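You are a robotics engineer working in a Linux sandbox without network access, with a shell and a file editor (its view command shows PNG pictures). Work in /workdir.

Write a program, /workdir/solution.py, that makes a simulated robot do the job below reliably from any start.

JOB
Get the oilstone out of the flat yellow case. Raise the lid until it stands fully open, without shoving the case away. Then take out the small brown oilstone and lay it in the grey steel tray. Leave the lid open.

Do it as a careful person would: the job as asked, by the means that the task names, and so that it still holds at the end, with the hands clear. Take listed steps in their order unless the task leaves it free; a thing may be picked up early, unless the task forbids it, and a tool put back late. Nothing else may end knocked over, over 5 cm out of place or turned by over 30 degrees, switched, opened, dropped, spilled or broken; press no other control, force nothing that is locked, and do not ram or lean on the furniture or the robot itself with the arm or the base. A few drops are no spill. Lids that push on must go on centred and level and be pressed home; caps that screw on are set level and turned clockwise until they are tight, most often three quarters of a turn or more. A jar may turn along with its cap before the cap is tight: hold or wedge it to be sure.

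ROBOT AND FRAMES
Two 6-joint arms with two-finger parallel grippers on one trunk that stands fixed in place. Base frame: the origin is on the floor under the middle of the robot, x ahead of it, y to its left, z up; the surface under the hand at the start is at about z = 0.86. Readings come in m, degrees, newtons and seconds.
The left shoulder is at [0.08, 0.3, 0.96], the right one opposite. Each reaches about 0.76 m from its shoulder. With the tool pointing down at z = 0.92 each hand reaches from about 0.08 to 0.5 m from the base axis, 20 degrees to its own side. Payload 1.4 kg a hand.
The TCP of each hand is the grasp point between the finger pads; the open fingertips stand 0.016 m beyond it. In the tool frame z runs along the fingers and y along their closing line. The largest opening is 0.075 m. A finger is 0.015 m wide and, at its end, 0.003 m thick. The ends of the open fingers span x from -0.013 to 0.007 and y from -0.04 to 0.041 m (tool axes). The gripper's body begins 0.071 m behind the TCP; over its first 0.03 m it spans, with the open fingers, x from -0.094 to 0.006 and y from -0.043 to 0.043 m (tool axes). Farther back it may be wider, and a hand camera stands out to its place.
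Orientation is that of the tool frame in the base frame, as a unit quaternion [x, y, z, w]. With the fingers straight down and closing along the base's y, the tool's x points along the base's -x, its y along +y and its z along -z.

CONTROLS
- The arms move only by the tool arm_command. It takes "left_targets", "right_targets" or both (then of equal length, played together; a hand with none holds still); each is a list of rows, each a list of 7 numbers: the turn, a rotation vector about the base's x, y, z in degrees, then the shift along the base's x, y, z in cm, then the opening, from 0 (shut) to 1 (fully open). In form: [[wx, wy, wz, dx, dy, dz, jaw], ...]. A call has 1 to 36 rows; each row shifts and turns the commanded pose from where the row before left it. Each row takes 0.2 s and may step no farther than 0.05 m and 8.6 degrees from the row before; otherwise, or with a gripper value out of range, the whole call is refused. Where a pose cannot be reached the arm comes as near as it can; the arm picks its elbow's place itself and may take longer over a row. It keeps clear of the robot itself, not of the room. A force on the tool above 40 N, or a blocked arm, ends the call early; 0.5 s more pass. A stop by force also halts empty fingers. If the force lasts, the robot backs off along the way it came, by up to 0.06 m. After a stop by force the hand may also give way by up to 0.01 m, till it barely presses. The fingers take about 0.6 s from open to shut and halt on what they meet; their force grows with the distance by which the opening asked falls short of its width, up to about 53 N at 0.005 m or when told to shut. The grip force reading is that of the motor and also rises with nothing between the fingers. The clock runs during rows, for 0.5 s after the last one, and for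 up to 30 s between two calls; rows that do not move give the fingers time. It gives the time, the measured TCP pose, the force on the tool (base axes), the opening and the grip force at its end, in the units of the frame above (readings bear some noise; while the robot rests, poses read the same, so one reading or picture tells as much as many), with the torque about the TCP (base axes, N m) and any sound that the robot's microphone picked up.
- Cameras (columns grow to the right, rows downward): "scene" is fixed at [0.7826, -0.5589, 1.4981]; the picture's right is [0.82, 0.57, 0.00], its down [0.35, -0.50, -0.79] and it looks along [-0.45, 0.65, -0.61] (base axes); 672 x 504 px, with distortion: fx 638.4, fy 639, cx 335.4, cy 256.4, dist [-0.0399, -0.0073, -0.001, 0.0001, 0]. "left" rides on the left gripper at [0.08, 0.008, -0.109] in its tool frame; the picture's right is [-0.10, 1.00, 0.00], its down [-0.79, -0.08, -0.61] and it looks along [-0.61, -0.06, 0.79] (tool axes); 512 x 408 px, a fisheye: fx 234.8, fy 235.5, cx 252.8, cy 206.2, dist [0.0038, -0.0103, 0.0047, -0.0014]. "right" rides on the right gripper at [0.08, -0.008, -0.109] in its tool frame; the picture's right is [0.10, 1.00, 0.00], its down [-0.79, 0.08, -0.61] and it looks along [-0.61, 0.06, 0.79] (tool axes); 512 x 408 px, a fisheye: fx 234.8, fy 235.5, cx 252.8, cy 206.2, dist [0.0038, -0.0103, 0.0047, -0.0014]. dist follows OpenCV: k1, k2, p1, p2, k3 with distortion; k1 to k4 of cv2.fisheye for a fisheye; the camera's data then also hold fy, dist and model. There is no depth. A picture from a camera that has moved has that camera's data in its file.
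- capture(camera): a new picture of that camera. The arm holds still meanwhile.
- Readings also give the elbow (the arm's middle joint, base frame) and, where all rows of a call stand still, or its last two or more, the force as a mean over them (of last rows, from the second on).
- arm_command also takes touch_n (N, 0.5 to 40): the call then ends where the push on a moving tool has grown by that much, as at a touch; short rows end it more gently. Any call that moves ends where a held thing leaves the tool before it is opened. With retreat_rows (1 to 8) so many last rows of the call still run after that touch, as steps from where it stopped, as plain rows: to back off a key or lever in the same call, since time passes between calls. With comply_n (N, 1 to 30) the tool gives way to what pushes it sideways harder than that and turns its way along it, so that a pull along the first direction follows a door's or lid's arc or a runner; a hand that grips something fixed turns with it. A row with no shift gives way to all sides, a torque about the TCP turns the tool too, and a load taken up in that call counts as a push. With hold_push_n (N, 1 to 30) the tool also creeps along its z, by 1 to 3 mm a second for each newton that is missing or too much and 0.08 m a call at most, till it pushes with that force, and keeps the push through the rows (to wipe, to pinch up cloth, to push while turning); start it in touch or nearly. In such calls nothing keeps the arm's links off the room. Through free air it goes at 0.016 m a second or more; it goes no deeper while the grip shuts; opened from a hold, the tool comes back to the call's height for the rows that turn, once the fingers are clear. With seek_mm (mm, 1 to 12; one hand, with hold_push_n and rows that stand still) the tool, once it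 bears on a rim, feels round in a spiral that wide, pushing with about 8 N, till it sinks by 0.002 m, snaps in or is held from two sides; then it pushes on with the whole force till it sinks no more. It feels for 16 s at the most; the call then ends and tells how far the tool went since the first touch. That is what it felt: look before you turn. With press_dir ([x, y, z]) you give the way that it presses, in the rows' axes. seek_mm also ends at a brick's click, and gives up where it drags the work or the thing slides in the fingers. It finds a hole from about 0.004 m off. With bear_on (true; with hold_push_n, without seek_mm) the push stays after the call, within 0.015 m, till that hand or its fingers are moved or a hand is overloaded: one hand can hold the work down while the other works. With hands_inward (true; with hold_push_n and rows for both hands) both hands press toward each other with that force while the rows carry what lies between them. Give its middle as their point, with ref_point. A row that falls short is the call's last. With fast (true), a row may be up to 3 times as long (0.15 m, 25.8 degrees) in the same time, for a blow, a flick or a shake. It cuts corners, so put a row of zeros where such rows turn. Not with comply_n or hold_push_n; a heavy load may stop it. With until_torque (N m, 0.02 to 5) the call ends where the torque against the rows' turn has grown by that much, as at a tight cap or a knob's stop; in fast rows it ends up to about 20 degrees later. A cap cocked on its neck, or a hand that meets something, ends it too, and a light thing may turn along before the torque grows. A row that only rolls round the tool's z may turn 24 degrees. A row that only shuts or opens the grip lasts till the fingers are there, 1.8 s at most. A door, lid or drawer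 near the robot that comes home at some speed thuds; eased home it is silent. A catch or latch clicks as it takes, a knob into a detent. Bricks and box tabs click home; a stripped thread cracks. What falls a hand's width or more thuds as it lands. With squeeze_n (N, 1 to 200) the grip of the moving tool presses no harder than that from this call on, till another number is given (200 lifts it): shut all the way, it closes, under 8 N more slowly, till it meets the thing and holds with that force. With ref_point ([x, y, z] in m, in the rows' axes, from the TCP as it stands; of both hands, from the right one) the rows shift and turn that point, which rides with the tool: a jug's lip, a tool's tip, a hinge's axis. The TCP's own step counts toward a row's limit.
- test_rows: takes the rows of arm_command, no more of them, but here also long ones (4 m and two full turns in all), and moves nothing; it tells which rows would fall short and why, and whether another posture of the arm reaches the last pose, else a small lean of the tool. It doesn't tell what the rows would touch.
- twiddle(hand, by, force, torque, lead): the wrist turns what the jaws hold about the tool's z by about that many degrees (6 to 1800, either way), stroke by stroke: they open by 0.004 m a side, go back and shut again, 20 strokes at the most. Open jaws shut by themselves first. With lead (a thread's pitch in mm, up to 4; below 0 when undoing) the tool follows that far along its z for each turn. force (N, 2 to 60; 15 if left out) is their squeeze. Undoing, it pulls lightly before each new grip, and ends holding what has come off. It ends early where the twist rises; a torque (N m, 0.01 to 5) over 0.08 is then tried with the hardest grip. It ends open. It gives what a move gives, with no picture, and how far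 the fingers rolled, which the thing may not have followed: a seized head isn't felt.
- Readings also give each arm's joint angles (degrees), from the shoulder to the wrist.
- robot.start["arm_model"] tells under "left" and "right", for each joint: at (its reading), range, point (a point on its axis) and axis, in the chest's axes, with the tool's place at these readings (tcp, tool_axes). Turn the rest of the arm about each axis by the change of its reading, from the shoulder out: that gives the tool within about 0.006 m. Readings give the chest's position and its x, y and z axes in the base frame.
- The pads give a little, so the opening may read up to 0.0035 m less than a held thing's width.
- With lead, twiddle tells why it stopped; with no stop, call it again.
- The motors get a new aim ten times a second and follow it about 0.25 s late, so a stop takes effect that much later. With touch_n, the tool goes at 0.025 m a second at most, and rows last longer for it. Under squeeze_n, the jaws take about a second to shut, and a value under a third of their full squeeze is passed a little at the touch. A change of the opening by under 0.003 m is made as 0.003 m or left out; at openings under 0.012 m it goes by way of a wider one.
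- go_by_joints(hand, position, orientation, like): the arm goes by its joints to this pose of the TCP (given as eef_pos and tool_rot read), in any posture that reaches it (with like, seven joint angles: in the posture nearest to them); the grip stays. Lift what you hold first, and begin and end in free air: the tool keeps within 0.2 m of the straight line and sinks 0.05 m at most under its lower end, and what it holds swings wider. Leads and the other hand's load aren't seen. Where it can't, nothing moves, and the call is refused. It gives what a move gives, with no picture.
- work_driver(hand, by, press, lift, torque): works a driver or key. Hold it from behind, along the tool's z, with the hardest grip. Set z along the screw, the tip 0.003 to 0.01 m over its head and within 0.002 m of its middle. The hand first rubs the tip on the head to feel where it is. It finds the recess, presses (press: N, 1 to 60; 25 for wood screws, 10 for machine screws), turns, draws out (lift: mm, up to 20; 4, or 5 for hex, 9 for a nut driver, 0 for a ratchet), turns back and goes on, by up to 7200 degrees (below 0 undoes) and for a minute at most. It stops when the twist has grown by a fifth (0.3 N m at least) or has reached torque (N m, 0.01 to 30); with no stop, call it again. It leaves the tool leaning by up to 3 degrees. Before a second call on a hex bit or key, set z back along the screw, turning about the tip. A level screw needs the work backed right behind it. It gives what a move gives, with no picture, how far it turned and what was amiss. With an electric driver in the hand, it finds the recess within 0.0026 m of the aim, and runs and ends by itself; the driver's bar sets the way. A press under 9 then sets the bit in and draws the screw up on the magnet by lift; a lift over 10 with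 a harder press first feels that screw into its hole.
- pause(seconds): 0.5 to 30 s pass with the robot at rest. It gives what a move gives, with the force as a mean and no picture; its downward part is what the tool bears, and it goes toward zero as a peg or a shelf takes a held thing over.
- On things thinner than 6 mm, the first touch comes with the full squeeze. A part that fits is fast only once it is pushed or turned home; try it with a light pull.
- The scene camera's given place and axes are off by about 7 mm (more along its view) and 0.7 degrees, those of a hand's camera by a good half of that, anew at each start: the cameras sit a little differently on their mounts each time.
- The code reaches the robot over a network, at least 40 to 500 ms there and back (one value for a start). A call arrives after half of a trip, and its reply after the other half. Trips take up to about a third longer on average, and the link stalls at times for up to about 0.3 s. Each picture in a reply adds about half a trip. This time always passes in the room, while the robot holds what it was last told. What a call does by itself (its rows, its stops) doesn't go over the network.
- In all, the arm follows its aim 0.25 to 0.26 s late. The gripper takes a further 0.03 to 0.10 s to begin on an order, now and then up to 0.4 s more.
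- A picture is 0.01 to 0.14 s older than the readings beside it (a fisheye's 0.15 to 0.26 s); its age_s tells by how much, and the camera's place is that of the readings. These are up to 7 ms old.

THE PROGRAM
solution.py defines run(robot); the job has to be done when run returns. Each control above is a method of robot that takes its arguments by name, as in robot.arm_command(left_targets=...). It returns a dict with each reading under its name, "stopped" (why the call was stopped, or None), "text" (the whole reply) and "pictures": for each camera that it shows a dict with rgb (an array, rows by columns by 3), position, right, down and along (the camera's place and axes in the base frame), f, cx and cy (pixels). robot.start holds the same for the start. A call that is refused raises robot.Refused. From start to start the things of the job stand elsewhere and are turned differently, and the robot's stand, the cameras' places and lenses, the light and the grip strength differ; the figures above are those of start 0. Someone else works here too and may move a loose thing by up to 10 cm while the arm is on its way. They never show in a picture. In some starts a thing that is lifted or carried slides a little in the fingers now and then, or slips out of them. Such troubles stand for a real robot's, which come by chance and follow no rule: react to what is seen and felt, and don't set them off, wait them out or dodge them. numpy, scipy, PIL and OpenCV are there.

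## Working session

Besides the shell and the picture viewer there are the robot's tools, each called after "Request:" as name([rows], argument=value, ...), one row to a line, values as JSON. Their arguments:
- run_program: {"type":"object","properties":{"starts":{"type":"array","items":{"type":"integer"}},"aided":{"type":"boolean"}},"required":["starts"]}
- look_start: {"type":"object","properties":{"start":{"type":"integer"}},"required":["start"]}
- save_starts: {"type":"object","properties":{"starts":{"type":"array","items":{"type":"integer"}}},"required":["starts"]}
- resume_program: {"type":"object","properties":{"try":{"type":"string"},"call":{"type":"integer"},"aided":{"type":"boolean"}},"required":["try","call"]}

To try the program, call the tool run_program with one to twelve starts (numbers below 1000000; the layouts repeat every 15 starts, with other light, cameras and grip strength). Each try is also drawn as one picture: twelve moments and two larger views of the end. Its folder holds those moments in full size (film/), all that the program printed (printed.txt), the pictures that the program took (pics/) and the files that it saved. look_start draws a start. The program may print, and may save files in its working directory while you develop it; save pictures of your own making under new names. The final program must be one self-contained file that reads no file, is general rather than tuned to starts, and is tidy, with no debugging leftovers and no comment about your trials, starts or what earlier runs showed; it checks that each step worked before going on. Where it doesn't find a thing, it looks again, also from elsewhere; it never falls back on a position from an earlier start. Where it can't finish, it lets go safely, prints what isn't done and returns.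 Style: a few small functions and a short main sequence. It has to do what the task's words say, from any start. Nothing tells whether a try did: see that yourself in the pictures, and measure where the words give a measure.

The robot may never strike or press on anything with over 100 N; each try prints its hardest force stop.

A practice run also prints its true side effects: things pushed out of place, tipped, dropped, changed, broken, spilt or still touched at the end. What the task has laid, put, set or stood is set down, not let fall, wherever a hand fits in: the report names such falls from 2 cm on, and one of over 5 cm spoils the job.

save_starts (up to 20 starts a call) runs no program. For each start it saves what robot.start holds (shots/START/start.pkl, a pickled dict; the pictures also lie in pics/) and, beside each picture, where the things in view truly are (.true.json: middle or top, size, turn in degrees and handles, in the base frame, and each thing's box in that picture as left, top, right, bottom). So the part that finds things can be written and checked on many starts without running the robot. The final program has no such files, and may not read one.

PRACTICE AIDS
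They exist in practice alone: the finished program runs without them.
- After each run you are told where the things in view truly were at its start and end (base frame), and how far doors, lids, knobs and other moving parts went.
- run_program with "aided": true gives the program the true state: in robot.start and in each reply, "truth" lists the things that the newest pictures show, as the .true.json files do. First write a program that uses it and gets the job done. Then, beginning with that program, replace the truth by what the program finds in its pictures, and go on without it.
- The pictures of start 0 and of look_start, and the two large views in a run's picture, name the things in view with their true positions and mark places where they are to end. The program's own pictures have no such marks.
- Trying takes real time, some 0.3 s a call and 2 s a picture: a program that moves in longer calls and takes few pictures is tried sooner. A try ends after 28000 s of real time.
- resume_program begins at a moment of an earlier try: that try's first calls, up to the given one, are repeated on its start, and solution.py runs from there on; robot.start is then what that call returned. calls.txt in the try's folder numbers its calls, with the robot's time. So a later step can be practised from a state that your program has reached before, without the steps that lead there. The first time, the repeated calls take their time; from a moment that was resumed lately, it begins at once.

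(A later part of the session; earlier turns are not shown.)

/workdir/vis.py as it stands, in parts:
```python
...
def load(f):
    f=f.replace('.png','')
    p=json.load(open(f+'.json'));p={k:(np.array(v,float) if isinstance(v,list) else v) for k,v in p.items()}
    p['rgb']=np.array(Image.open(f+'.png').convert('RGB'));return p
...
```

```bash
cd /workdir && ls && cat src/a_shapes.py && cat src/b_see.py
```

```text
base.py
devarm.py
ev.py
exp.py
fit0.py
m0.png
m1.png
mont.py
pics
runs
shots
solution.py
src
start0
t1.py
truth.py
vis.py
"""Open the yellow case and lay the oilstone in the grey steel tray.

Things are found by fitting their outlines to the pictures; the same fit tells how far a hand
truly is from its readings. A finger pad lifts the lid by its lip. The stone goes straight to
the tray if one arm reaches both, and otherwise by way of a bare spot on the bench.
Lengths are in metres and angles in degrees. A pose is a position and a rotation matrix.
"""
from collections import namedtuple
from itertools import product

import cv2
import numpy as np
from scipy.spatial.transform import Rotation

BENCH = 0.86
FLOOR = 0.003                                # the bottom of the case or tray, over the bench
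SIZE = {"case": (0.12, 0.17, 0.036), "tray": (0.2, 0.13, 0.04), "stone": (0.1, 0.025, 0.022)}
WALL = 0.003
HINGE = np.array([0.0625, 0, 0.037])         # in the case's frame, whose x runs from lip to hinge
LID_OPEN = 110
JAW, FINGERTIP = 0.075, 0.016
UP = np.array([0.0, 0, 1])
DOWN = np.diag([-1.0, 1, -1])                # the tool with its fingers straight down

# angle: how far the case's lid is open, or how steeply the stone leans; rise: its lowest point
Thing = namedtuple("Thing", "kind x y yaw angle rise", defaults=(0.0, 0.0))


class Setback(Exception):
    """A step did not go as planned."""


# ---------------------------------------------------------------- shapes

def turn(axis, degrees):
    """The rotation matrix about a named axis, or a stack of them."""
    vector = np.multiply.outer(np.radians(degrees), np.eye(3)["xyz".index(axis)])
    return Rotation.from_rotvec(vector).as_matrix()


def carried(pose, points):
    """Points of a frame in base coordinates, for one pose of that frame or a stack of poses."""
    return pose[0][..., None, :] + points @ np.swapaxes(pose[1], -1, -2)


def block(xs, ys, zs):
    return np.array(list(product(xs, ys, zs)), float)


def frame(thing):
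    """The pose of the stone's middle, or of the middle of a container's underside."""
    place, axes = np.array([thing.x, thing.y, BENCH + thing.rise]), turn("z", thing.yaw)
    if thing.kind == "stone":
        axes = axes @ turn("y", -thing.angle)
        place[2] += abs(axes[2]) @ SIZE["stone"] / 2
    return place, axes


def lid_frame(case):
    place, axes = frame(case)
    return place + axes @ HINGE, axes @ turn("y", case.angle)


def rounded_body(kind, radius):
    length, width, height = SIZE[kind]
    corner = [(length / 2 - radius * (1 - np.cos(a)), width / 2 - radius * (1 - np.sin(a)))
              for a in np.radians([0, 45, 90])]
    return np.vstack([block((-x, x), (-y, y), (0, height)) for x, y in corner])


BODY = {"case": rounded_body("case", 0.0075), "tray": rounded_body("tray", 0.0075),
        "stone": block((-1, 1), (-1, 1), (-1, 1)) * SIZE["stone"] / 2}
LID = [block((-0.1217, -0.004), (-0.0836, 0.0836), (0.001, 0.0107)),
       block((-0.1355, -0.12), (-0.0245, 0.0245), (0.003, 0.0065))]      # the slab and its lip


def convex_parts(thing):
    parts = [carried(frame(thing), BODY[thing.kind])]
    if thing.kind == "case":
        parts += [carried(lid_frame(thing), part) for part in LID]
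    return parts


def obstacles(things):
    """The containers' walls and the lid, as boxes: (pose, low corner, high corner)."""
    boxes = []
    for thing in things:
        if thing.kind == "stone":
            continue
        high = np.multiply(SIZE[thing.kind], (0.5, 0.5, 1))
        place, axes = frame(thing)
        for facing in (axes, axes @ turn("z", 180)):
            boxes.append(((place, facing), np.array([high[0] - WALL, -high[1], 0]), high))
            boxes.append(((place, facing), np.array([-high[0], high[1] - WALL, 0]), high))
        if thing.kind == "case":
            boxes += [(lid_frame(thing), part.min(0), part.max(0)) for part in LID]
    return boxes


def clearance(points, boxes):
    """The least distance from a set of points (or each of a stack of sets) to the boxes."""
    least = np.full(points.shape[:-2], np.inf)
    for (place, axes), low, high in boxes:
        local = (points - place) @ axes
        outside = np.maximum(np.maximum(low - local, local - high), 0)
        least = np.minimum(least, np.sqrt((outside ** 2).sum(-1).min(-1)))
    return least


def hidden(eye, points, boxes):
    """Which points lie behind one of the boxes, as seen from the eye."""
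    behind = np.zeros(len(points), bool)
    for (place, axes), low, high in boxes:
        origin, ray = (eye - place) @ axes, (points - eye) @ axes + 1e-12
        a, b = (low - 0.002 - origin) / ray, (high + 0.002 - origin) / ray
        enter, leave = np.minimum(a, b).max(1), np.maximum(a, b).min(1)
        behind |= (enter < leave) & (enter < 1) & (leave > 0)
    return behind


def hand_parts(opening):
    """Points on the two wedge-shaped fingers and on the gripper's body, in the tool frame."""
    sections = [(FINGERTIP, -0.006, 0.004, 0.0025), (0.008, -0.014, 0.006, 0.0035),
                (0, -0.023, 0.007, 0.0045), (-0.008, -0.033, 0.007, 0.006),
                (-0.018, -0.046, 0.007, 0.008), (-0.03, -0.061, 0.007, 0.012),
                (-0.043, -0.077, 0.008, 0.017), (-0.056, -0.094, 0.008, 0.022),
                (-0.071, -0.094, 0.008, 0.022)]                  # z, least x, most x, thickness
    finger = np.vstack([block(np.linspace(back, front, 3), (opening / 2, opening / 2 + thick), [z])
                        for z, back, front, thick in sections])
    body = block((-0.094, -0.044, 0.006), (-0.043, 0, 0.043), (-0.062, -0.1))
    return [finger, finger * [1, -1, 1], body]


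def hand_points(opening):
    wrist = block((-0.085, -0.005), (-0.04, 0.04), (-0.135, -0.17))
    camera = block((0.065, 0.095), (-0.022, 0.022), (-0.095, -0.125))
    return np.vstack(hand_parts(opening) + [wrist, camera])


# ---------------------------------------------------------------- seeing

def sample(image, pixels):
    """The image at these pixel positions (a table of them); NaN outside it."""
    pixels = pixels.astype(np.float32)
    return cv2.remap(image, pixels[..., 0], pixels[..., 1], cv2.INTER_LINEAR,
                     borderValue=(np.nan,) * 3)


def colour_maps(rgb):
    """For each material, how much each pixel looks like it, from 0 to 1."""
    def shares(blur):
        smooth = cv2.GaussianBlur(rgb, (0, 0), blur)
        return np.moveaxis(smooth / (smooth.sum(2, keepdims=True) + 15), 2, 0)

    def ramp(value, none, full):
        return np.clip((value - none) / (full - none), 0, 1).astype(np.float32)

    r, g, b = shares(0.9)
    maps = {"case": ramp(g - b, 0.08, 0.16), "tray": ramp(r - b, 0.07, -0.03)}
    r, g, b = shares(1.6)
    rust = r - 2 * g + b
    wood = (r - b > 0.06) & (abs(rust - 0.01) < 0.05)
    rust -= np.median(rust[wood]) if wood.any() else 0
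    maps["stone"] = ramp(rust, -0.012, 0.03) * ramp(rust, 0.16, 0.1) * ramp(r - b, -0.02, 0.04)
    maps["wood"] = ramp(r - b, 0.03, 0.07) * ramp(abs(rust), 0.07, 0.04)
    return maps


class View:
    """A picture. Its camera may be off by an error: a rise, and two tilts about the pivot."""

    def __init__(self, picture, pivot, doubt, error=(0, 0, 0), covered=()):
        self.picture, self.pivot, self.doubt = picture, np.array(pivot), np.array(doubt)
        self.error = np.array(error, float)
        self.rgb = np.asarray(picture["rgb"], np.float32)
        blind = np.zeros(self.rgb.shape[:2], np.uint8)
        if picture.get("model") == "fisheye":
            blind[:] = 1
            cv2.circle(blind, (round(picture["cx"]), round(picture["cy"])), blind.shape[1] // 2, 0, -1)
        for part in covered:
            cv2.fillConvexPoly(blind, cv2.convexHull(self.project(part, (0, 0, 0)).astype(np.int32)), 1)
        blind = cv2.dilate(blind, np.ones((11, 11), np.uint8)) > 0
        self.maps = {name: np.where(blind, np.float32(np.nan), likeness)
                     for name, likeness in colour_maps(self.rgb).items()}

    def camera(self, error=None):
        rise, *tilts = self.error if error is None else error
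        tilt = Rotation.from_rotvec([*tilts, 0], degrees=True).as_matrix()
        axes = np.array([self.picture[name] for name in ("right", "down", "along")]).T
        return self.pivot + rise * UP + tilt @ (self.picture["position"] - self.pivot), tilt @ axes

    def project(self, points, error=None):
        eye, axes = self.camera(error)
        x, y, z = np.moveaxis((points - eye) @ axes, -1, 0)
        lens = self.picture
        k = lens.get("dist", np.zeros(5))
        if lens.get("model") == "fisheye":
            radius = np.hypot(x, y) + 1e-12
            angle = np.arctan2(radius, z)
            scale = angle * np.polyval([*k[3::-1], 1], np.minimum(angle, 1.4) ** 2) / radius
            u, v = x * scale, y * scale
        else:
            x, y = x / np.maximum(z, 0.01), y / np.maximum(z, 0.01)
            r2 = np.minimum(x * x + y * y, 1)
            scale = np.polyval([k[4], k[1], k[0], 1], r2) + 2 * (k[2] * y + k[3] * x)
            u, v = x * scale + k[3] * r2, y * scale + k[2] * r2
        return np.stack([lens["f"] * u + lens["cx"], lens.get("fy", lens["f"]) * v + lens["cy"]], -1)


def search(view, kind, around, radius, count):
    """The likeliest places of a thing: where its footprint, but not the surround, has its colour."""
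    length, width, height = SIZE[kind]
    cell, levels = (0.003, (0.6, 1)) if kind == "stone" else (0.005, (0.1, 1))
    ticks = np.arange(-radius - length, radius + length, cell)
    dx, dy = np.meshgrid(ticks, ticks)
    ground = np.dstack([around[0] + dx, around[1] + dy, np.full_like(dx, BENCH)])
    above = np.min([sample(view.maps[kind], view.project(ground + level * height * UP))
                    for level in levels], 0)
    above = np.nan_to_num(above, nan=0.35)
    reach = round(0.75 * length / cell)
    kernel_y, kernel_x = np.mgrid[-reach:reach + 1, -reach:reach + 1] * cell
    yaws, scores = np.arange(-90, 90, 6.0), []
    for yaw in yaws:
        local = abs(np.dstack([kernel_x, kernel_y]) @ turn("z", yaw)[:2, :2])
        beyond = (local - [length / 2, width / 2]).max(2)
        inside, ring = beyond < 0, (beyond > cell) & (beyond < 5 * cell)
        scores.append(cv2.filter2D(above, -1, inside / inside.sum() - 0.8 * ring / ring.sum()))
    score, best_yaw = np.max(scores, 0), yaws[np.argmax(scores, 0)]
    score[np.hypot(dx, dy) > radius] = 0
    places = []
    while len(places) < count and score.max() > 0.25:
        peak = np.unravel_index(score.argmax(), score.shape)
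        places.append(Thing(kind, *ground[peak][:2], best_yaw[peak]))
        score[np.hypot(dx - dx[peak], dy - dy[peak]) < length / 2] = 0
    return places


def outline(view, thing, error, boxes):
    """Samples of a thing's visible outline: weights on its vertices, pixels, outward normals."""
    parts = convex_parts(thing)
    vertices, (eye, _) = np.vstack(parts), view.camera(error)
    facing = Rotation.align_vectors([UP], [vertices.mean(0) - eye])[0].as_matrix()

    def flatten(points):
        local = (points - eye) @ facing.T
        return (1000 * local[:, :2] / np.maximum(local[:, 2:], 1e-3)).astype(np.float32)

    flat, corners, unit = flatten(vertices), view.project(vertices, error), np.eye(len(vertices))
    starts = np.cumsum([0] + [len(part) for part in parts])
    hulls = [a + cv2.convexHull(flat[a:b], returnPoints=False).ravel()
             for a, b in zip(starts, starts[1:])]
    weights, ways = [np.zeros((0, len(vertices)))], [np.zeros((0, 3))]
    for hull in hulls:
        for i, j in zip(hull, np.roll(hull, -1)):
            count = min(round(np.linalg.norm(corners[i] - corners[j]) / 3), 40)
            mixes = unit[i] + np.outer((np.arange(count) + 0.5) / max(count, 1), unit[j] - unit[i])
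            bare = [all(other is hull or cv2.pointPolygonTest(flat[other], spot.tolist(), True) < -15
                        for other in hulls) for spot in flatten(mixes @ vertices)]
            weights.append(mixes[bare])
            ways.append(np.tile(vertices[j] - vertices[i], (sum(bare), 1)))
    weights, ways = np.vstack(weights), np.vstack(ways)
    points = weights @ vertices
    pixels = view.project(points, error)
    normals = (view.project(points + 1e-3 * ways, error) - pixels)[:, ::-1] * [1, -1]
    normals /= np.linalg.norm(normals, axis=1, keepdims=True)
    seen = ~hidden(eye, points, boxes)
    return weights[seen], pixels[seen], normals[seen]


def find_edges(view, kind, pixels, normals, reach):
    """How far along each normal the thing's colour ends, and how sharply (NaN: out of sight)."""
    if not len(pixels):
        return np.zeros(0), np.zeros(0)
    steps, span = np.arange(-reach - 4, reach + 4.1, 0.5), 8
    profile = sample(view.maps[kind], pixels[:, None] + steps[:, None] * normals[:, None])
    means = np.lib.stride_tricks.sliding_window_view(profile, span, axis=1).mean(2)
    drop, steps = means[:, :-span] - means[:, span:], steps[span - 1:-span] + 0.25
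    best = (np.nan_to_num(drop) - 0.1 * abs(steps) / reach).argmax(1)
    offset, sharpness = steps[best], drop[np.arange(len(best)), best]
    # The edge proper lies where the colour is half way between that inside and that outside.
    across = offset[:, None] + np.arange(-3, 3.1, 0.5)
    colours = np.nan_to_num(sample(view.rgb, pixels[:, None] + across[..., None] * normals[:, None]))
    outer = colours[:, -3:].mean(1, keepdims=True)
    contrast = colours[:, :3].mean(1, keepdims=True) - outer
    power = (contrast ** 2).sum(2)
    share = np.clip(((colours - outer) * contrast).sum(2) / (power + 1), 0, 1)
    return offset + (share.sum(1) / 2 - 3.25) * (power[:, 0] > 200), sharpness


def fit(view, things, others=(), reaches=(16, 10, 6, 4, 3)):
    """Fit the things' outlines, and the camera's error with them.

    Returns the things, the error and the share of the outline that lies on an edge.
    """
    doubt = np.concatenate([view.doubt] + [[0.04, 0.04, 20, 10 * (t.angle != 0), 0] for t in things])
    guess = np.concatenate([view.error] + [t[1:] for t in things])
    boxes = [obstacles(o for o in (*things, *others) if o.kind != t.kind) for t in things]

    def unpack(change):
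        state = guess + doubt * change
        return [Thing(t.kind, *row) for t, row in zip(things, state[3:].reshape(-1, 5))], state[:3]

    def misses(change):
        moved, error = unpack(change)
        points = np.vstack([w @ np.vstack(convex_parts(t)) for w, t in zip(weights, moved)])
        return ((view.project(points, error) - pixels) * normals).sum(1) - offsets

    change, unit = np.zeros(len(guess)), np.eye(len(guess))
    for reach in reaches:
        moved, error = unpack(change)
        weights, pixels, normals = zip(*[outline(view, t, error, b) for t, b in zip(moved, boxes)])
        offsets, sharpness = np.hstack([find_edges(view, t.kind, p, n, reach)
                                        for t, p, n in zip(moved, pixels, normals)])
        pixels, normals = np.vstack(pixels), np.vstack(normals)
        miss = misses(change)
        slopes = np.array([(misses(change + 1e-3 * e) - miss) / 1e-3 for e in unit])
        for _ in range(6):
            trusted = slopes * (sharpness > 0.2) / (1 + (4 * miss / reach) ** 2) / reach ** 2 * 4
            step = -np.linalg.solve(trusted @ slopes.T + unit, trusted @ miss + change)
            change, miss = change + step, miss + step @ slopes
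    on_edge = (sharpness > 0.2) * np.exp(-(miss / 2) ** 2)
    return *unpack(change), on_edge.sum() / (np.isfinite(sharpness).sum() + 12)
```

```bash
cd /workdir && cat base.py devarm.py exp.py ev.py vis.py; ls runs
```

```text
import numpy as np, cv2, pickle
from scipy.spatial.transform import Rotation as Rot
DOWN=np.diag([-1.,1,-1])
def rot(axis,deg): return Rot.from_euler(axis,deg,degrees=True).as_matrix()
def ori(yaw=0,pitch=0,roll=0):
    return rot('z',yaw)@rot('y',-pitch)@rot('z',roll)@DOWN
def ik(side,p,R):
    base=np.array([0.06,0.3 if side=='left' else -0.3,0.96])
    P=np.asarray(p)-0.044*R[:,0]-0.1663*R[:,2]-base
    a=np.arctan2(P[1],P[0]);rad=np.array([np.cos(a),np.sin(a),0]);n=np.array([-rad[1],rad[0],0])
    s=R[:,2]@n;l=R[:,2]-s*n;l/=np.linalg.norm(l)
    W=P-0.074*l;r=W@rad-0.02;h=W[2];D=np.hypot(r,h)
    A,B=0.264,0.2523
    bend=np.arccos(np.clip((D*D-A*A-B*B)/(2*A*B),-1,1))
    up=np.arctan2(h,r)+np.arctan2(B*np.sin(bend),A+B*np.cos(bend))
    wr=(up-bend)-np.arctan2(l[2],l@rad)
    x0=np.cross(n,l)
    roll=np.arctan2(np.cross(x0,R[:,0])@R[:,2],x0@R[:,0])
    return D,np.degrees([a,np.pi/2-up,bend,wr,np.arcsin(s),roll])+[0,0,13.75,-13.75,0,0]
def project(pic,P):
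    P=np.asarray(P,float);Q=(P-pic['position'])@np.array([pic['right'],pic['down'],pic['along']]).T
    k=pic['dist']
    if pic['model']=='fisheye':
        r=np.hypot(Q[...,0],Q[...,1])+1e-12;t=np.arctan2(r,Q[...,2]);t2=t*t
        s=t*(1+t2*(k[0]+t2*(k[1]+t2*(k[2]+t2*k[3]))))/r
        x,y=Q[...,0]*s,Q[...,1]*s
    else:
        a,b=Q[...,0]/Q[...,2],Q[...,1]/Q[...,2];r2=a*a+b*b;s=1+r2*(k[0]+r2*(k[1]+r2*k[4]))
        x=a*s+2*k[2]*a*b+k[3]*(r2+2*a*a);y=b*s+k[2]*(r2+2*b*b)+2*k[3]*a*b
    return np.stack([pic['f']*x+pic['cx'],pic['fy']*y+pic['cy']],-1)
LOG=[]
class Arm:
    def __init__(s,robot,side):
        s.r=robot;s.side=side;s.last=robot.start
        s.p=np.array(robot.start[side+'_eef_pos']);s.R=Rot.from_quat(robot.start[side+'_tool_rot']).as_matrix();s.jaw=min(1,robot.start[side+'_opening']/0.075)
    def go(s,p,R=None,jaw=None,step=0.03,**kw):
        R=s.R if R is None else R
        if jaw is not None: s.jaw=jaw
        d=np.array(p)-s.p;w=Rot.from_matrix(R@s.R.T).as_rotvec(degrees=True)
        n=int(max(1,np.ceil(np.linalg.norm(d)/step),np.ceil(np.linalg.norm(w)/7)))
        rows=[[*(w/n),*(d/n*100),s.jaw]]*n
        o=s.r.arm_command(**{s.side+'_targets':[list(map(float,r)) for r in rows]},**kw)
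        s.p=np.array(p,float);s.R=R;s.last=o
        T={t['name']:t for t in o.get('truth',[]) if 'centre' in t}
        extra={k:v for k,v in o.items() if k not in s.r.start and 'allow' not in k}
        print(s.side,'cmd',np.round(p,4),'err',np.round((np.array(o[s.side+'_eef_pos'])-p)*1000,1),np.round(Rot.from_matrix(Rot.from_quat(o[s.side+'_tool_rot']).as_matrix()@R.T).as_rotvec(degrees=True),1),'F',o[s.side+'_ft_force'],o[s.side+'_opening'],o['stopped'],extra,'lid',T.get('electrode case lid',{}).get('now'),[T.get('yellow electrode case',{}).get(k) for k in ('centre','yaw','tilt')])
        return o
def run(robot):
    def cap(tag,*cs):
        for c in cs:
            o=robot.capture(camera=c);o['tag']=tag;o['state']={**R.last} if c!='left' else {**L.last};o['state'].pop('pictures',0);LOG.append(o)
            T.update({t['name']:t for t in o['truth'] if 'centre' in t})
        return o['pictures'][c]
    T={t['name']:t for t in robot.start['truth'] if 'centre' in t}
    R=Arm(robot,'right');L=Arm(robot,'left')
    rd=lambda:np.array(R.last['right_eef_pos'])
    def settle(p,O,jaw=None,step=0.01):
        R.go(p,O,jaw,step=step)
        for i in range(3):
            e=p-rd()
            if np.linalg.norm(e)<0.0015:break
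            R.go(R.p+0.8*e,step=step)
    for A,s in ((R,-1),(L,1)):
        A.go(A.p+[0,0,0.08])
        A.go([0.32,0.3*s,1.08],ori(-15*s,25))
    cap('survey','scene','right','left')
    c=np.array(T['yellow electrode case']['centre']);c[2]=0.86
    t=np.array(T['arbor tray']['centre']);t[2]=0.86
    D=np.array([7.5,-59.2,58.6,83.6,38,47.7,-73,24.5,40,43.5,0])/1000
    R.go(c+[-0.02,0,0.09],ori(0,15));x=fit(cap('over','right'),c,rd(),D)[0]
    O=ori(0,62,-90)
    R.go(c+[-0.09,0,0.14],O);x=fit(cap('hookhigh','right'),c,rd(),D,x,(12,6,3,3))[0]
    print('x',x[:3]*1000,np.degrees(x[3:]))
    low=1 if O[2,1]<0 else -1
    tip=O@[0,0.0375*low,0.016]
    Oc=Rot.from_rotvec(-x[3:]).as_matrix()@O
    settle(c+[-0.090,0,0.024]-tip-x[:3],Oc)
    x=fit(cap('hooklow','right'),c,rd(),D,x,(6,3,3))[0]
    print('x',x[:3]*1000,np.degrees(x[3:]))
    settle(c+[-0.063,0,0.024]-tip-x[:3],Oc,step=0.005);cap('hook','right')
    piv=c+[0.0625,0,0.037]
    for k in range(30):
        now=rd()+x[:3]+tip-piv;a=np.degrees(np.arctan2(now[2],-now[0]))
        print('  tip angle %.1f r %.1f'%(a,1000*np.hypot(now[0],now[2])))
        if k%3==2: cap('lift','right')
        if a>109.5:break
        b=min(a+(5 if a<20 else 10),112);r=np.interp(b,[35,65],[0.1255,0.110])
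        goal=r*np.array([-np.cos(np.radians(b)),0,np.sin(np.radians(b))])
        R.go(R.p+goal-now,step=0.005)
    R.go(R.p+[-0.03,0,0],step=0.005)
    R.go(c+[-0.07,0,0.17]);cap('open','right')
    R.go(c+[-0.05,0,0.14],ori(0,20));cap('open2','right','left','scene')
    c=np.array(T['yellow electrode case']['centre']);c[2]=0.86
    G=rot('y',-10 if c[0]>0.55 else -3)@ori(90,30)
    R.go(c+[-0.06,0,0.12],rot('y',-8)@G)
    R.go(c+[-0.015,-0.03,0.085],rot('y',-5)@G)
    global case
    shut=case
    def case(D):
        p=shut(D);h=np.array([0.0625,0,0.037]);return [p[0]]+[(q-h)@rot('y',T['electrode case lid']['now']).T+h for q in p[1:]]
    x=fit(cap('pregrasp','right'),c,rd(),D,x*0.5,(20,12,6,3,3))[0]
    print('x',x[:3]*1000,np.degrees(x[3:]))
    if T['electrode case lid']['now']>90 and np.linalg.norm(x[:3])<0.03:
        st=np.array(T['oilstone']['centre'])
        R.go(st+[0,0,0.05]-x[:3],G,0.7)
        settle(st+[0,0,0.010]-x[:3],G);cap('grasp','right')
        R.go(R.p,jaw=0);cap('held','right');print(T['oilstone'])
        R.go(R.p+[-0.01,0,0.07],rot('y',-5)@G,step=0.01);cap('held','right');print(T['oilstone'])
        m=np.array([c[0]-0.01,(c[1]+t[1])/2-0.01,0.86])
        R.go(m+[-0.03,0,0.09],ori(20,30));cap('held','right');print(T['oilstone'])
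        R.go(m+[0,0,0.08]-x[:3],ori(10,30))
        for z in (0.03,0.024,0.018,0.012,0.006):R.go(m+[0,0,z]-x[:3],step=0.006)
        R.go(R.p,jaw=0.7);R.go(R.p+[-0.01,0,0.09],step=0.01);cap('bench','right')
        R.go([0.32,-0.3,1.08],ori(15,25));cap('benchfar','right','scene','left')
        L.go(m+[-0.04,0.02,0.14],ori(-20,20));cap('bench','left')
        L.go(m+[-0.02,0.0,0.085],ori(10,25));cap('bench','left')
    pickle.dump(LOG,open('log.pkl','wb'))
    print('.'*1500)
import pickle,glob,sys,time,numpy as np,cv2
exec(open('src/a_shapes.py').read()+open('src/b_see.py').read())
from vis import tile
NAME={'case':'yellow electrode case','tray':'arbor tray','stone':'oilstone'}
def truethings(T):
    o={}
    for k,n in NAME.items():
        if n in T:
            t=T[n];o[k]=Thing(k,*t['centre'][:2],t['yaw']+(90 if k=='case' else 0),T['electrode case lid']['now'] if k=='case' else t['tilt'],t['foot_top_z'][0]-.86)
    return o
def mkview(o):
    cam,p=list(o['pictures'].items())[0]
    if cam=='scene': return cam,View(p,p['position'],(0.006,0.5,0.5))
    st=o['state'];pose=(np.array(st[cam+'_eef_pos']),Rotation.from_quat(st[cam+'_tool_rot']).as_matrix())
    return cam,View(p,pose[0],(0.01,3,3),covered=[carried(pose,q) for q in hand_parts(st[cam+'_opening'])])
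def items(pat):
    for f in sorted(glob.glob(pat)):
        L=pickle.load(open(f,'rb'));T={}
        for o in L[::-1]: T.update({t['name']:t for t in o['truth'] if 'centre' in t})
        for i,o in enumerate(L):
            T.update({t['name']:t for t in o['truth'] if 'centre' in t})
            yield f.split('/')[1],i,o,truethings(T)
def draw(view,things,error,label='',others=()):
    im=(255*(view.rgb/255)**.7).astype(np.uint8)
    im[np.isnan(view.maps['case'])]//=2
    for t in things:
        for q in outline(view,t,error,obstacles(o for o in (*things,*others) if o.kind!=t.kind))[1]: cv2.circle(im,tuple(np.round(q).astype(int).tolist()),0,(0,255,255),-1)
    cv2.putText(im,label,(2,im.shape[0]-6),0,.5,(255,255,0));return cv2.resize(im,(512,408))
def diff(a,b): return np.round([(a.x-b.x)*1000,(a.y-b.y)*1000,(a.yaw-b.yaw+90)%180-90,a.angle-b.angle],1)
if __name__=='__main__':
    np.set_printoptions(suppress=True,linewidth=200,precision=1)
    kind=sys.argv[1];tags=sys.argv[2].split(',');ims=[];R={}
    for run,i,o,T in items('runs/00[45]_*/log.pkl'):
        if o['tag'] not in tags:continue
        cam,v=mkview(o);t0=time.time();tr=T[kind]
        wide=o['tag'] in('survey','benchfar')
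        C=search(v,kind,(0.5,0) if wide else (tr.x+.02,tr.y-.02),0.45 if wide else 0.13,4 if wide else 2)
        F=[fit(v,[c._replace(angle=tr.angle,rise=tr.rise)],[] if kind!='stone' else [T['case']]) for c in C]
        F.sort(key=lambda f:-f[2])
        if not F: print(run,i,o['tag'],cam,'none');ims.append(draw(v,[],None,f'{run} {i}'));continue
        d=diff(F[0][0][0],tr);false=[f[2] for f in F if np.hypot(*diff(f[0][0],tr)[:2])>40]
        bad=np.hypot(*d[:2])>22 or abs(d[2])>5 or F[0][2]<.5
        if bad: print(run,i,o['tag'],cam,d,F[0][1]*[1000,1,1],[round(float(f[2]),2) for f in F]);ims.append(draw(v,F[0][0],F[0][1],f'{run} {i}'))
        else: R.setdefault((o['tag'],cam),[]).append([np.hypot(*d[:2]),abs(d[2]),abs(d[3]),-100*F[0][2],100*max(false+[0]),time.time()-t0])
    for k,v in R.items():print(k,len(v),np.max(v,0))
    if ims:tile(ims[:8],4)
import json,numpy as np,cv2
from PIL import Image
def load(f):
    f=f.replace('.png','')
    p=json.load(open(f+'.json'));p={k:(np.array(v,float) if isinstance(v,list) else v) for k,v in p.items()}
    p['rgb']=np.array(Image.open(f+'.png').convert('RGB'));return p
def crop(f,box,s,g=1.0):
    a=np.array(Image.open(f).convert('RGB').crop(box).resize(((box[2]-box[0])*s,(box[3]-box[1])*s),Image.BICUBIC))
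    return (255*(a/255.)**g).astype(np.uint8)
def tile(ims,cols,out='/workdir/m0.png'):
    h=max(i.shape[0] for i in ims);w=max(i.shape[1] for i in ims)
    M=np.zeros((h*((len(ims)+cols-1)//cols),w*cols,3),np.uint8)
    for k,i in enumerate(ims):
        if i.ndim==2:i=np.dstack([i]*3)
        M[h*(k//cols):h*(k//cols)+i.shape[0],w*(k%cols):w*(k%cols)+i.shape[1]]=i
    Image.fromarray(M).save(out)
002_start1
003_start1
004_start14
004_start2
004_start3
004_start4
004_start7
004_start9
005_start0
005_start11
005_start7
005_start8
```

View /workdir/m1.png

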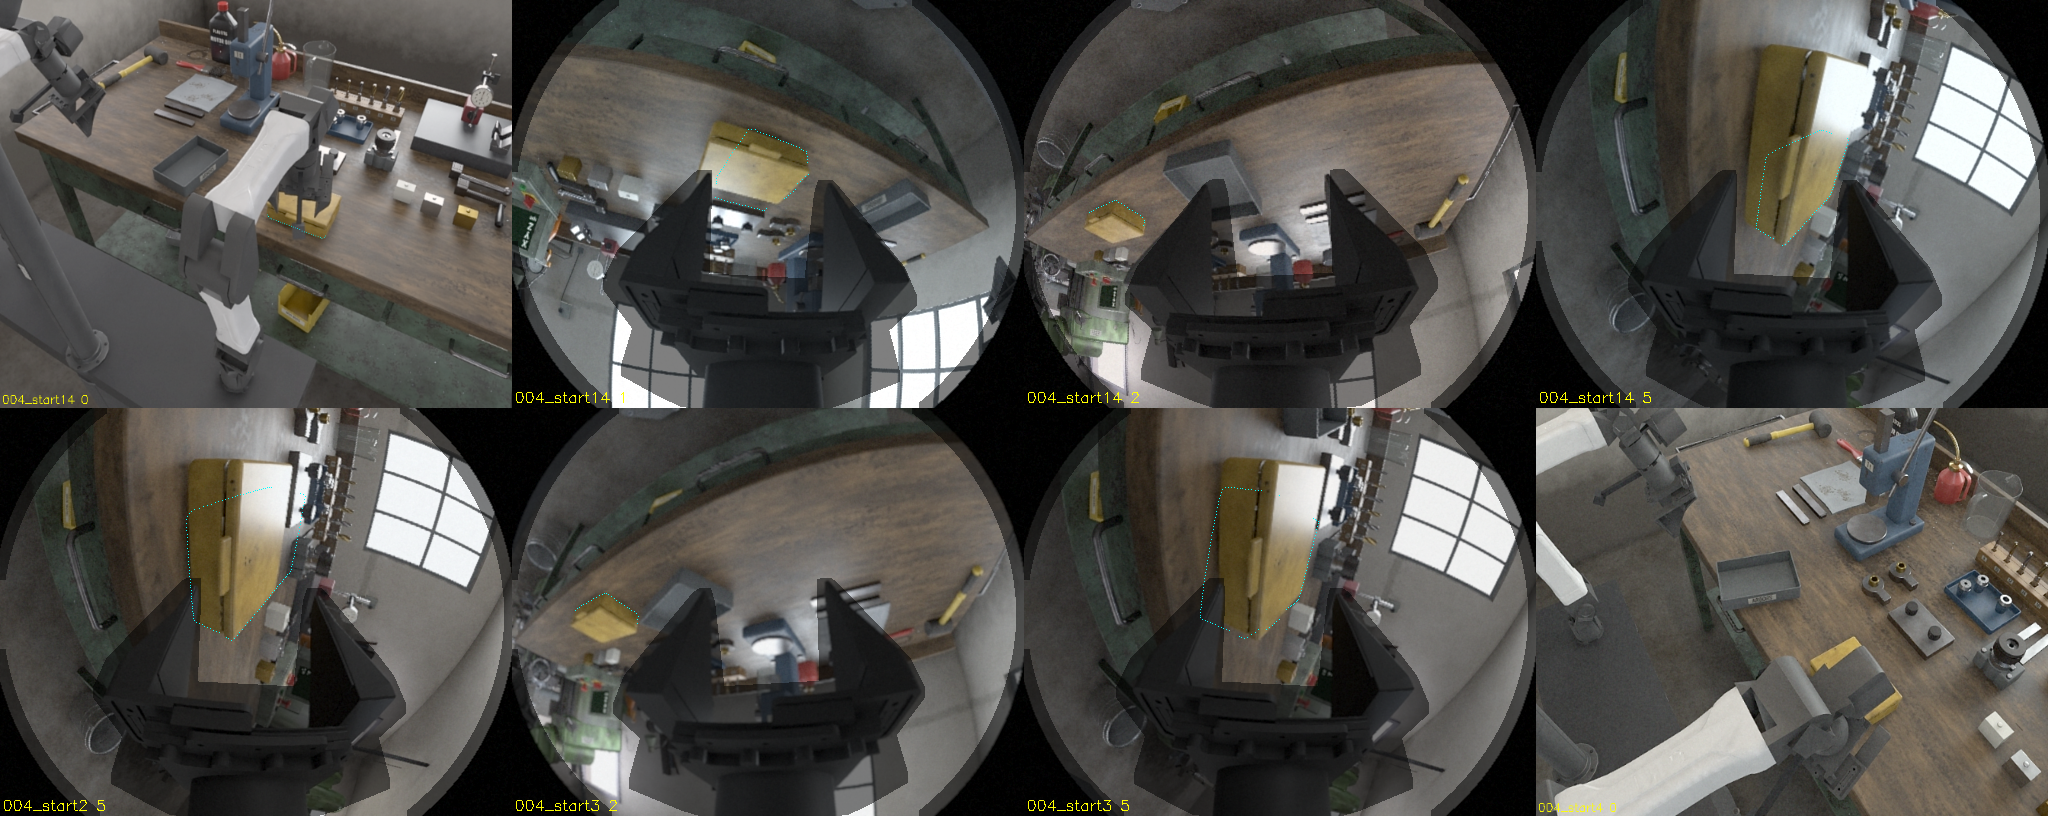

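View /workdir/m0.png

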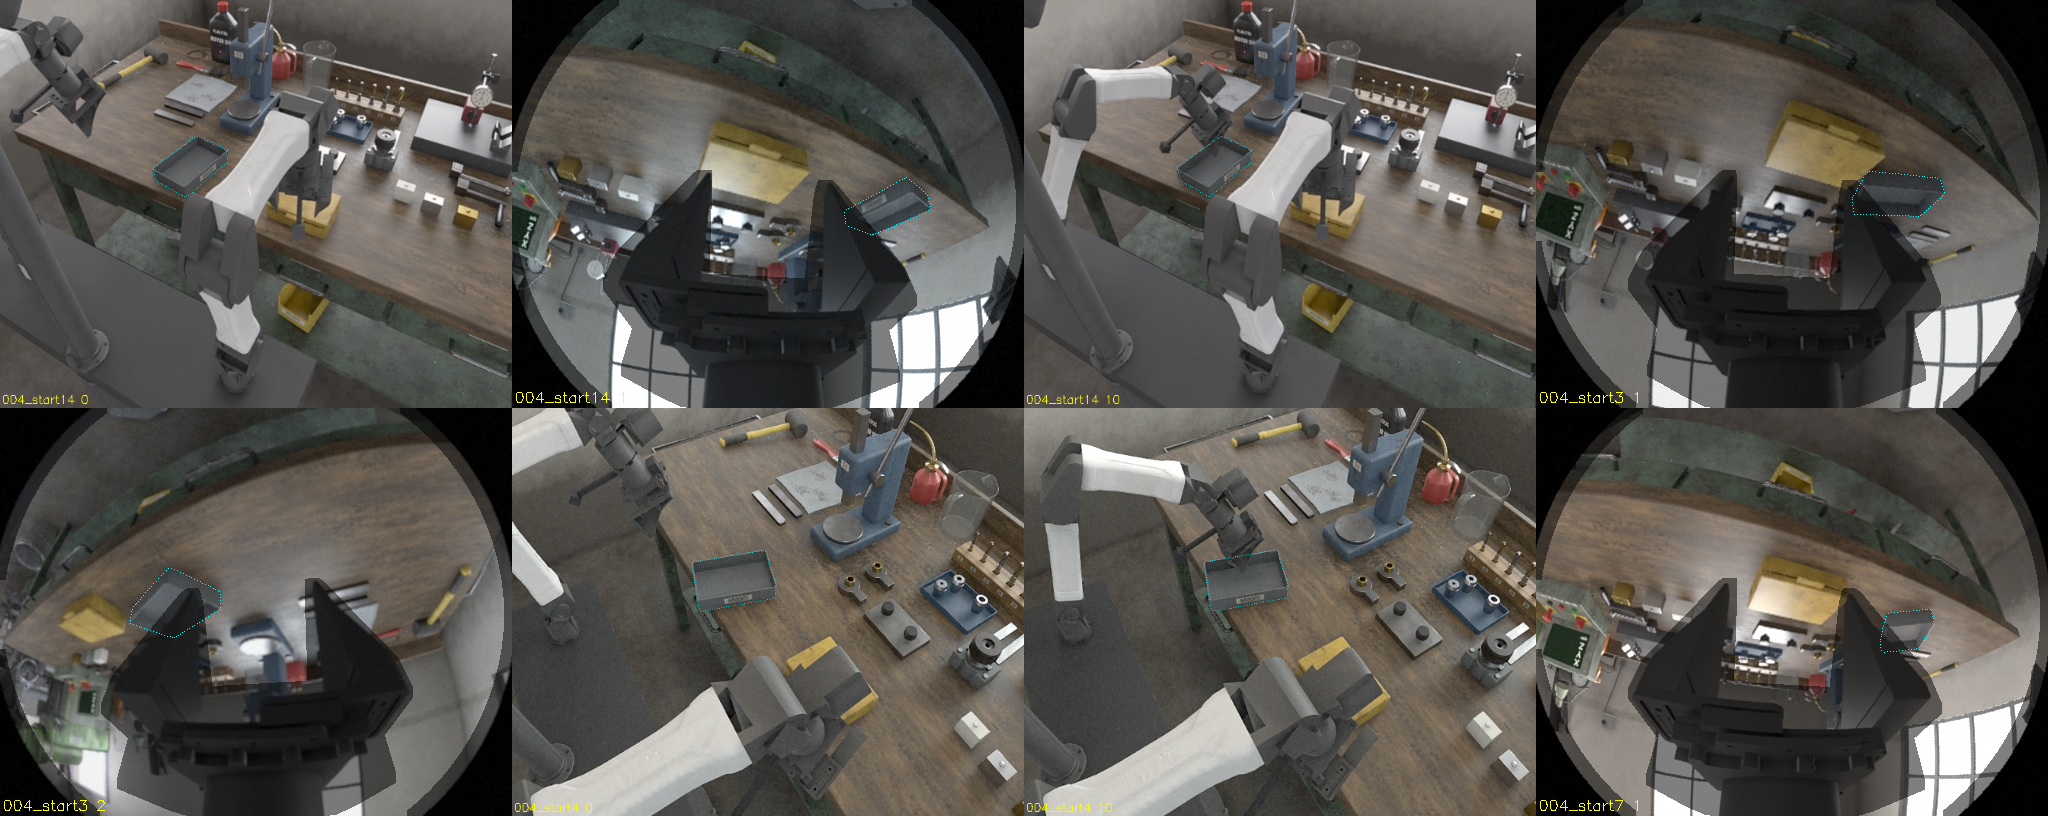

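View /workdir/start0/pics/000_scene.png

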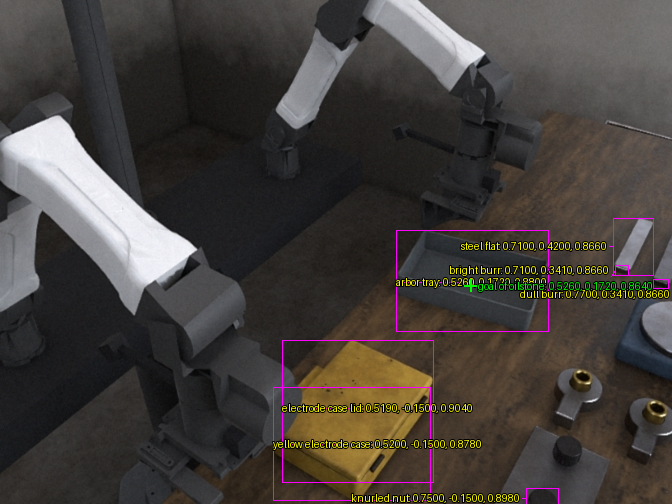

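```bash
cd /workdir && python ev.py stone open,open2,pregrasp,grasp,bench,benchfar; python - <<'E'
import pickle
for s in (0,11):
    L=pickle.load(open(f'/workdir/runs/005_start{s}/log.pkl','rb'))
    for o in L:
        for t in o['truth']:
            if t['name']=='oilstone' and 'centre' in t and o['tag'] in('open','survey'): print(s,o['tag'],t['centre'],t['yaw'])
E
```

```text
005_start0 12 open right [ 20.7 -11.1   0.1   0. ] [10.7 -0.2 -1.1] [0.61, 0.43]
005_start0 13 open2 right [22.7  3.3  0.6  0. ] [10.1  0.  -0.4] [0.51]
005_start0 14 open2 left [ 20.4 -46.4  -5.3   0. ] [ 0.4 -0.3 -0.2] [0.32]
005_start0 15 open2 scene [2.8 1.2 5.8 0. ] [1.9 0.1 0. ] [0.35]
005_start0 16 pregrasp right [ 6.4 31.9  0.6  0. ] [1.  3.9 0.6] [0.76, 0.41]
005_start0 17 grasp right [ 2.  38.1  2.2  0. ] [-2.3  3.3  0.5] [0.67, 0.07]
005_start0 24 benchfar left [ 12.7 -12.2  -6.9   0. ] [-1.6  1.2  0.1] [0.59, 0.32, 0.27, 0.22]
005_start0 25 bench left [ 17.6 -19.6  -1.6   0. ] [-6.   1.5  3. ] [0.64, 0.63]
005_start0 26 bench left [ 14.8 -18.2  -2.1   0. ] [-4.7  1.7  2.5] [0.59]
005_start11 12 open right [ 20.9 -15.6   2.5   0. ] [ 8.8 -0.1 -0.7] [0.41, 0.22]
005_start11 13 open2 right [23.6  6.5 14.3  0. ] [9.3 0.6 0.2] [0.27]
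005_start11 14 open2 left none
005_start11 15 open2 scene [-25.4   4.8  -4.2   0. ] [-0.2  0.  -0. ] [0.42]
005_start11 16 pregrasp right [ 5.9 32.8  2.   0. ] [6.8 3.6 0. ] [0.76, 0.44]
005_start11 21 bench right none
005_start11 22 benchfar right [-111.8  329.7  -15.3    0. ] [-0.7 -0.5  0.4] [0.23, 0.23]
005_start11 23 benchfar scene [335.2  37.   31.8   0. ] [-0.5  0.   0. ] [0.52, 0.44, 0.36, 0.34]
005_start11 24 benchfar left none
005_start11 25 bench left [ 40.4 -54.6   9.3   0. ] [ 1.3 -0.1 -0.2] [0.38]
005_start11 26 bench left none
005_start7 13 open2 right [22.3  2.2 -1.5  0. ] [10.1 -0.4 -1.1] [0.51]
005_start7 14 open2 left none
005_start7 15 open2 scene [ 6.9 -2.4  6.6  0. ] [3.7 0.  0.1] [0.36, 0.33]
005_start7 21 bench right [ 6.8  6.1 -0.9  0. ] [-4.4 -1.8  1.6] [0.45]
005_start7 24 benchfar left [-12.8  24.1   3.4   0. ] [ 0.8 -0.4 -0.3] [0.48, 0.33]
005_start7 26 bench left [17.1  9.4  0.4  0. ] [ 4.9  0.  -3.6] [0.48]
005_start8 12 open right [25.5 -2.3 -4.5  0. ] [28.   1.  -3.1] [0.56]
005_start8 14 open2 left none
005_start8 22 benchfar right [ -6.2 -14.5  10.    0. ] [-1.5 -0.7  0.3] [0.39, 0.39]
('bench', 'right') 2 [  6.2   2.2   0.  -51.9   0.    0.1]
('benchfar', 'right') 2 [ 19.2   1.    0.  -60.6  23.1   0.3]
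('benchfar', 'scene') 3 [ 20.    0.9   0.  -65.8  42.7   0.3]
('grasp', 'right') 3 [ 18.2   2.5   0.  -69.    0.    0.1]
('open', 'right') 1 [ 20.1   1.2   0.  -63.4  38.3   0.1]
('pregrasp', 'right') 2 [ 12.    2.9   0.  -74.4  41.7   0.1]
('bench', 'left') 3 [ 19.    3.2   0.  -55.4   0.    0.1]
('open2', 'right') 1 [ 15.3   2.4   0.  -55.5   0.    0.1]
('open2', 'scene') 1 [ 19.6   1.3   0.  -53.    0.    0.1]
('benchfar', 'left') 1 [  3.8   3.1   0.  -64.2   0.    0.2]
0 survey [0.52, -0.15, 0.875] -90.0
0 survey [0.52, -0.15, 0.875] -90.0
0 open [0.505, -0.176, 0.875] -91.0
11 survey [0.52, -0.25, 0.875] -90.0
11 survey [0.52, -0.25, 0.875] -90.0
11 open [0.491, -0.274, 0.875] -91.0
```

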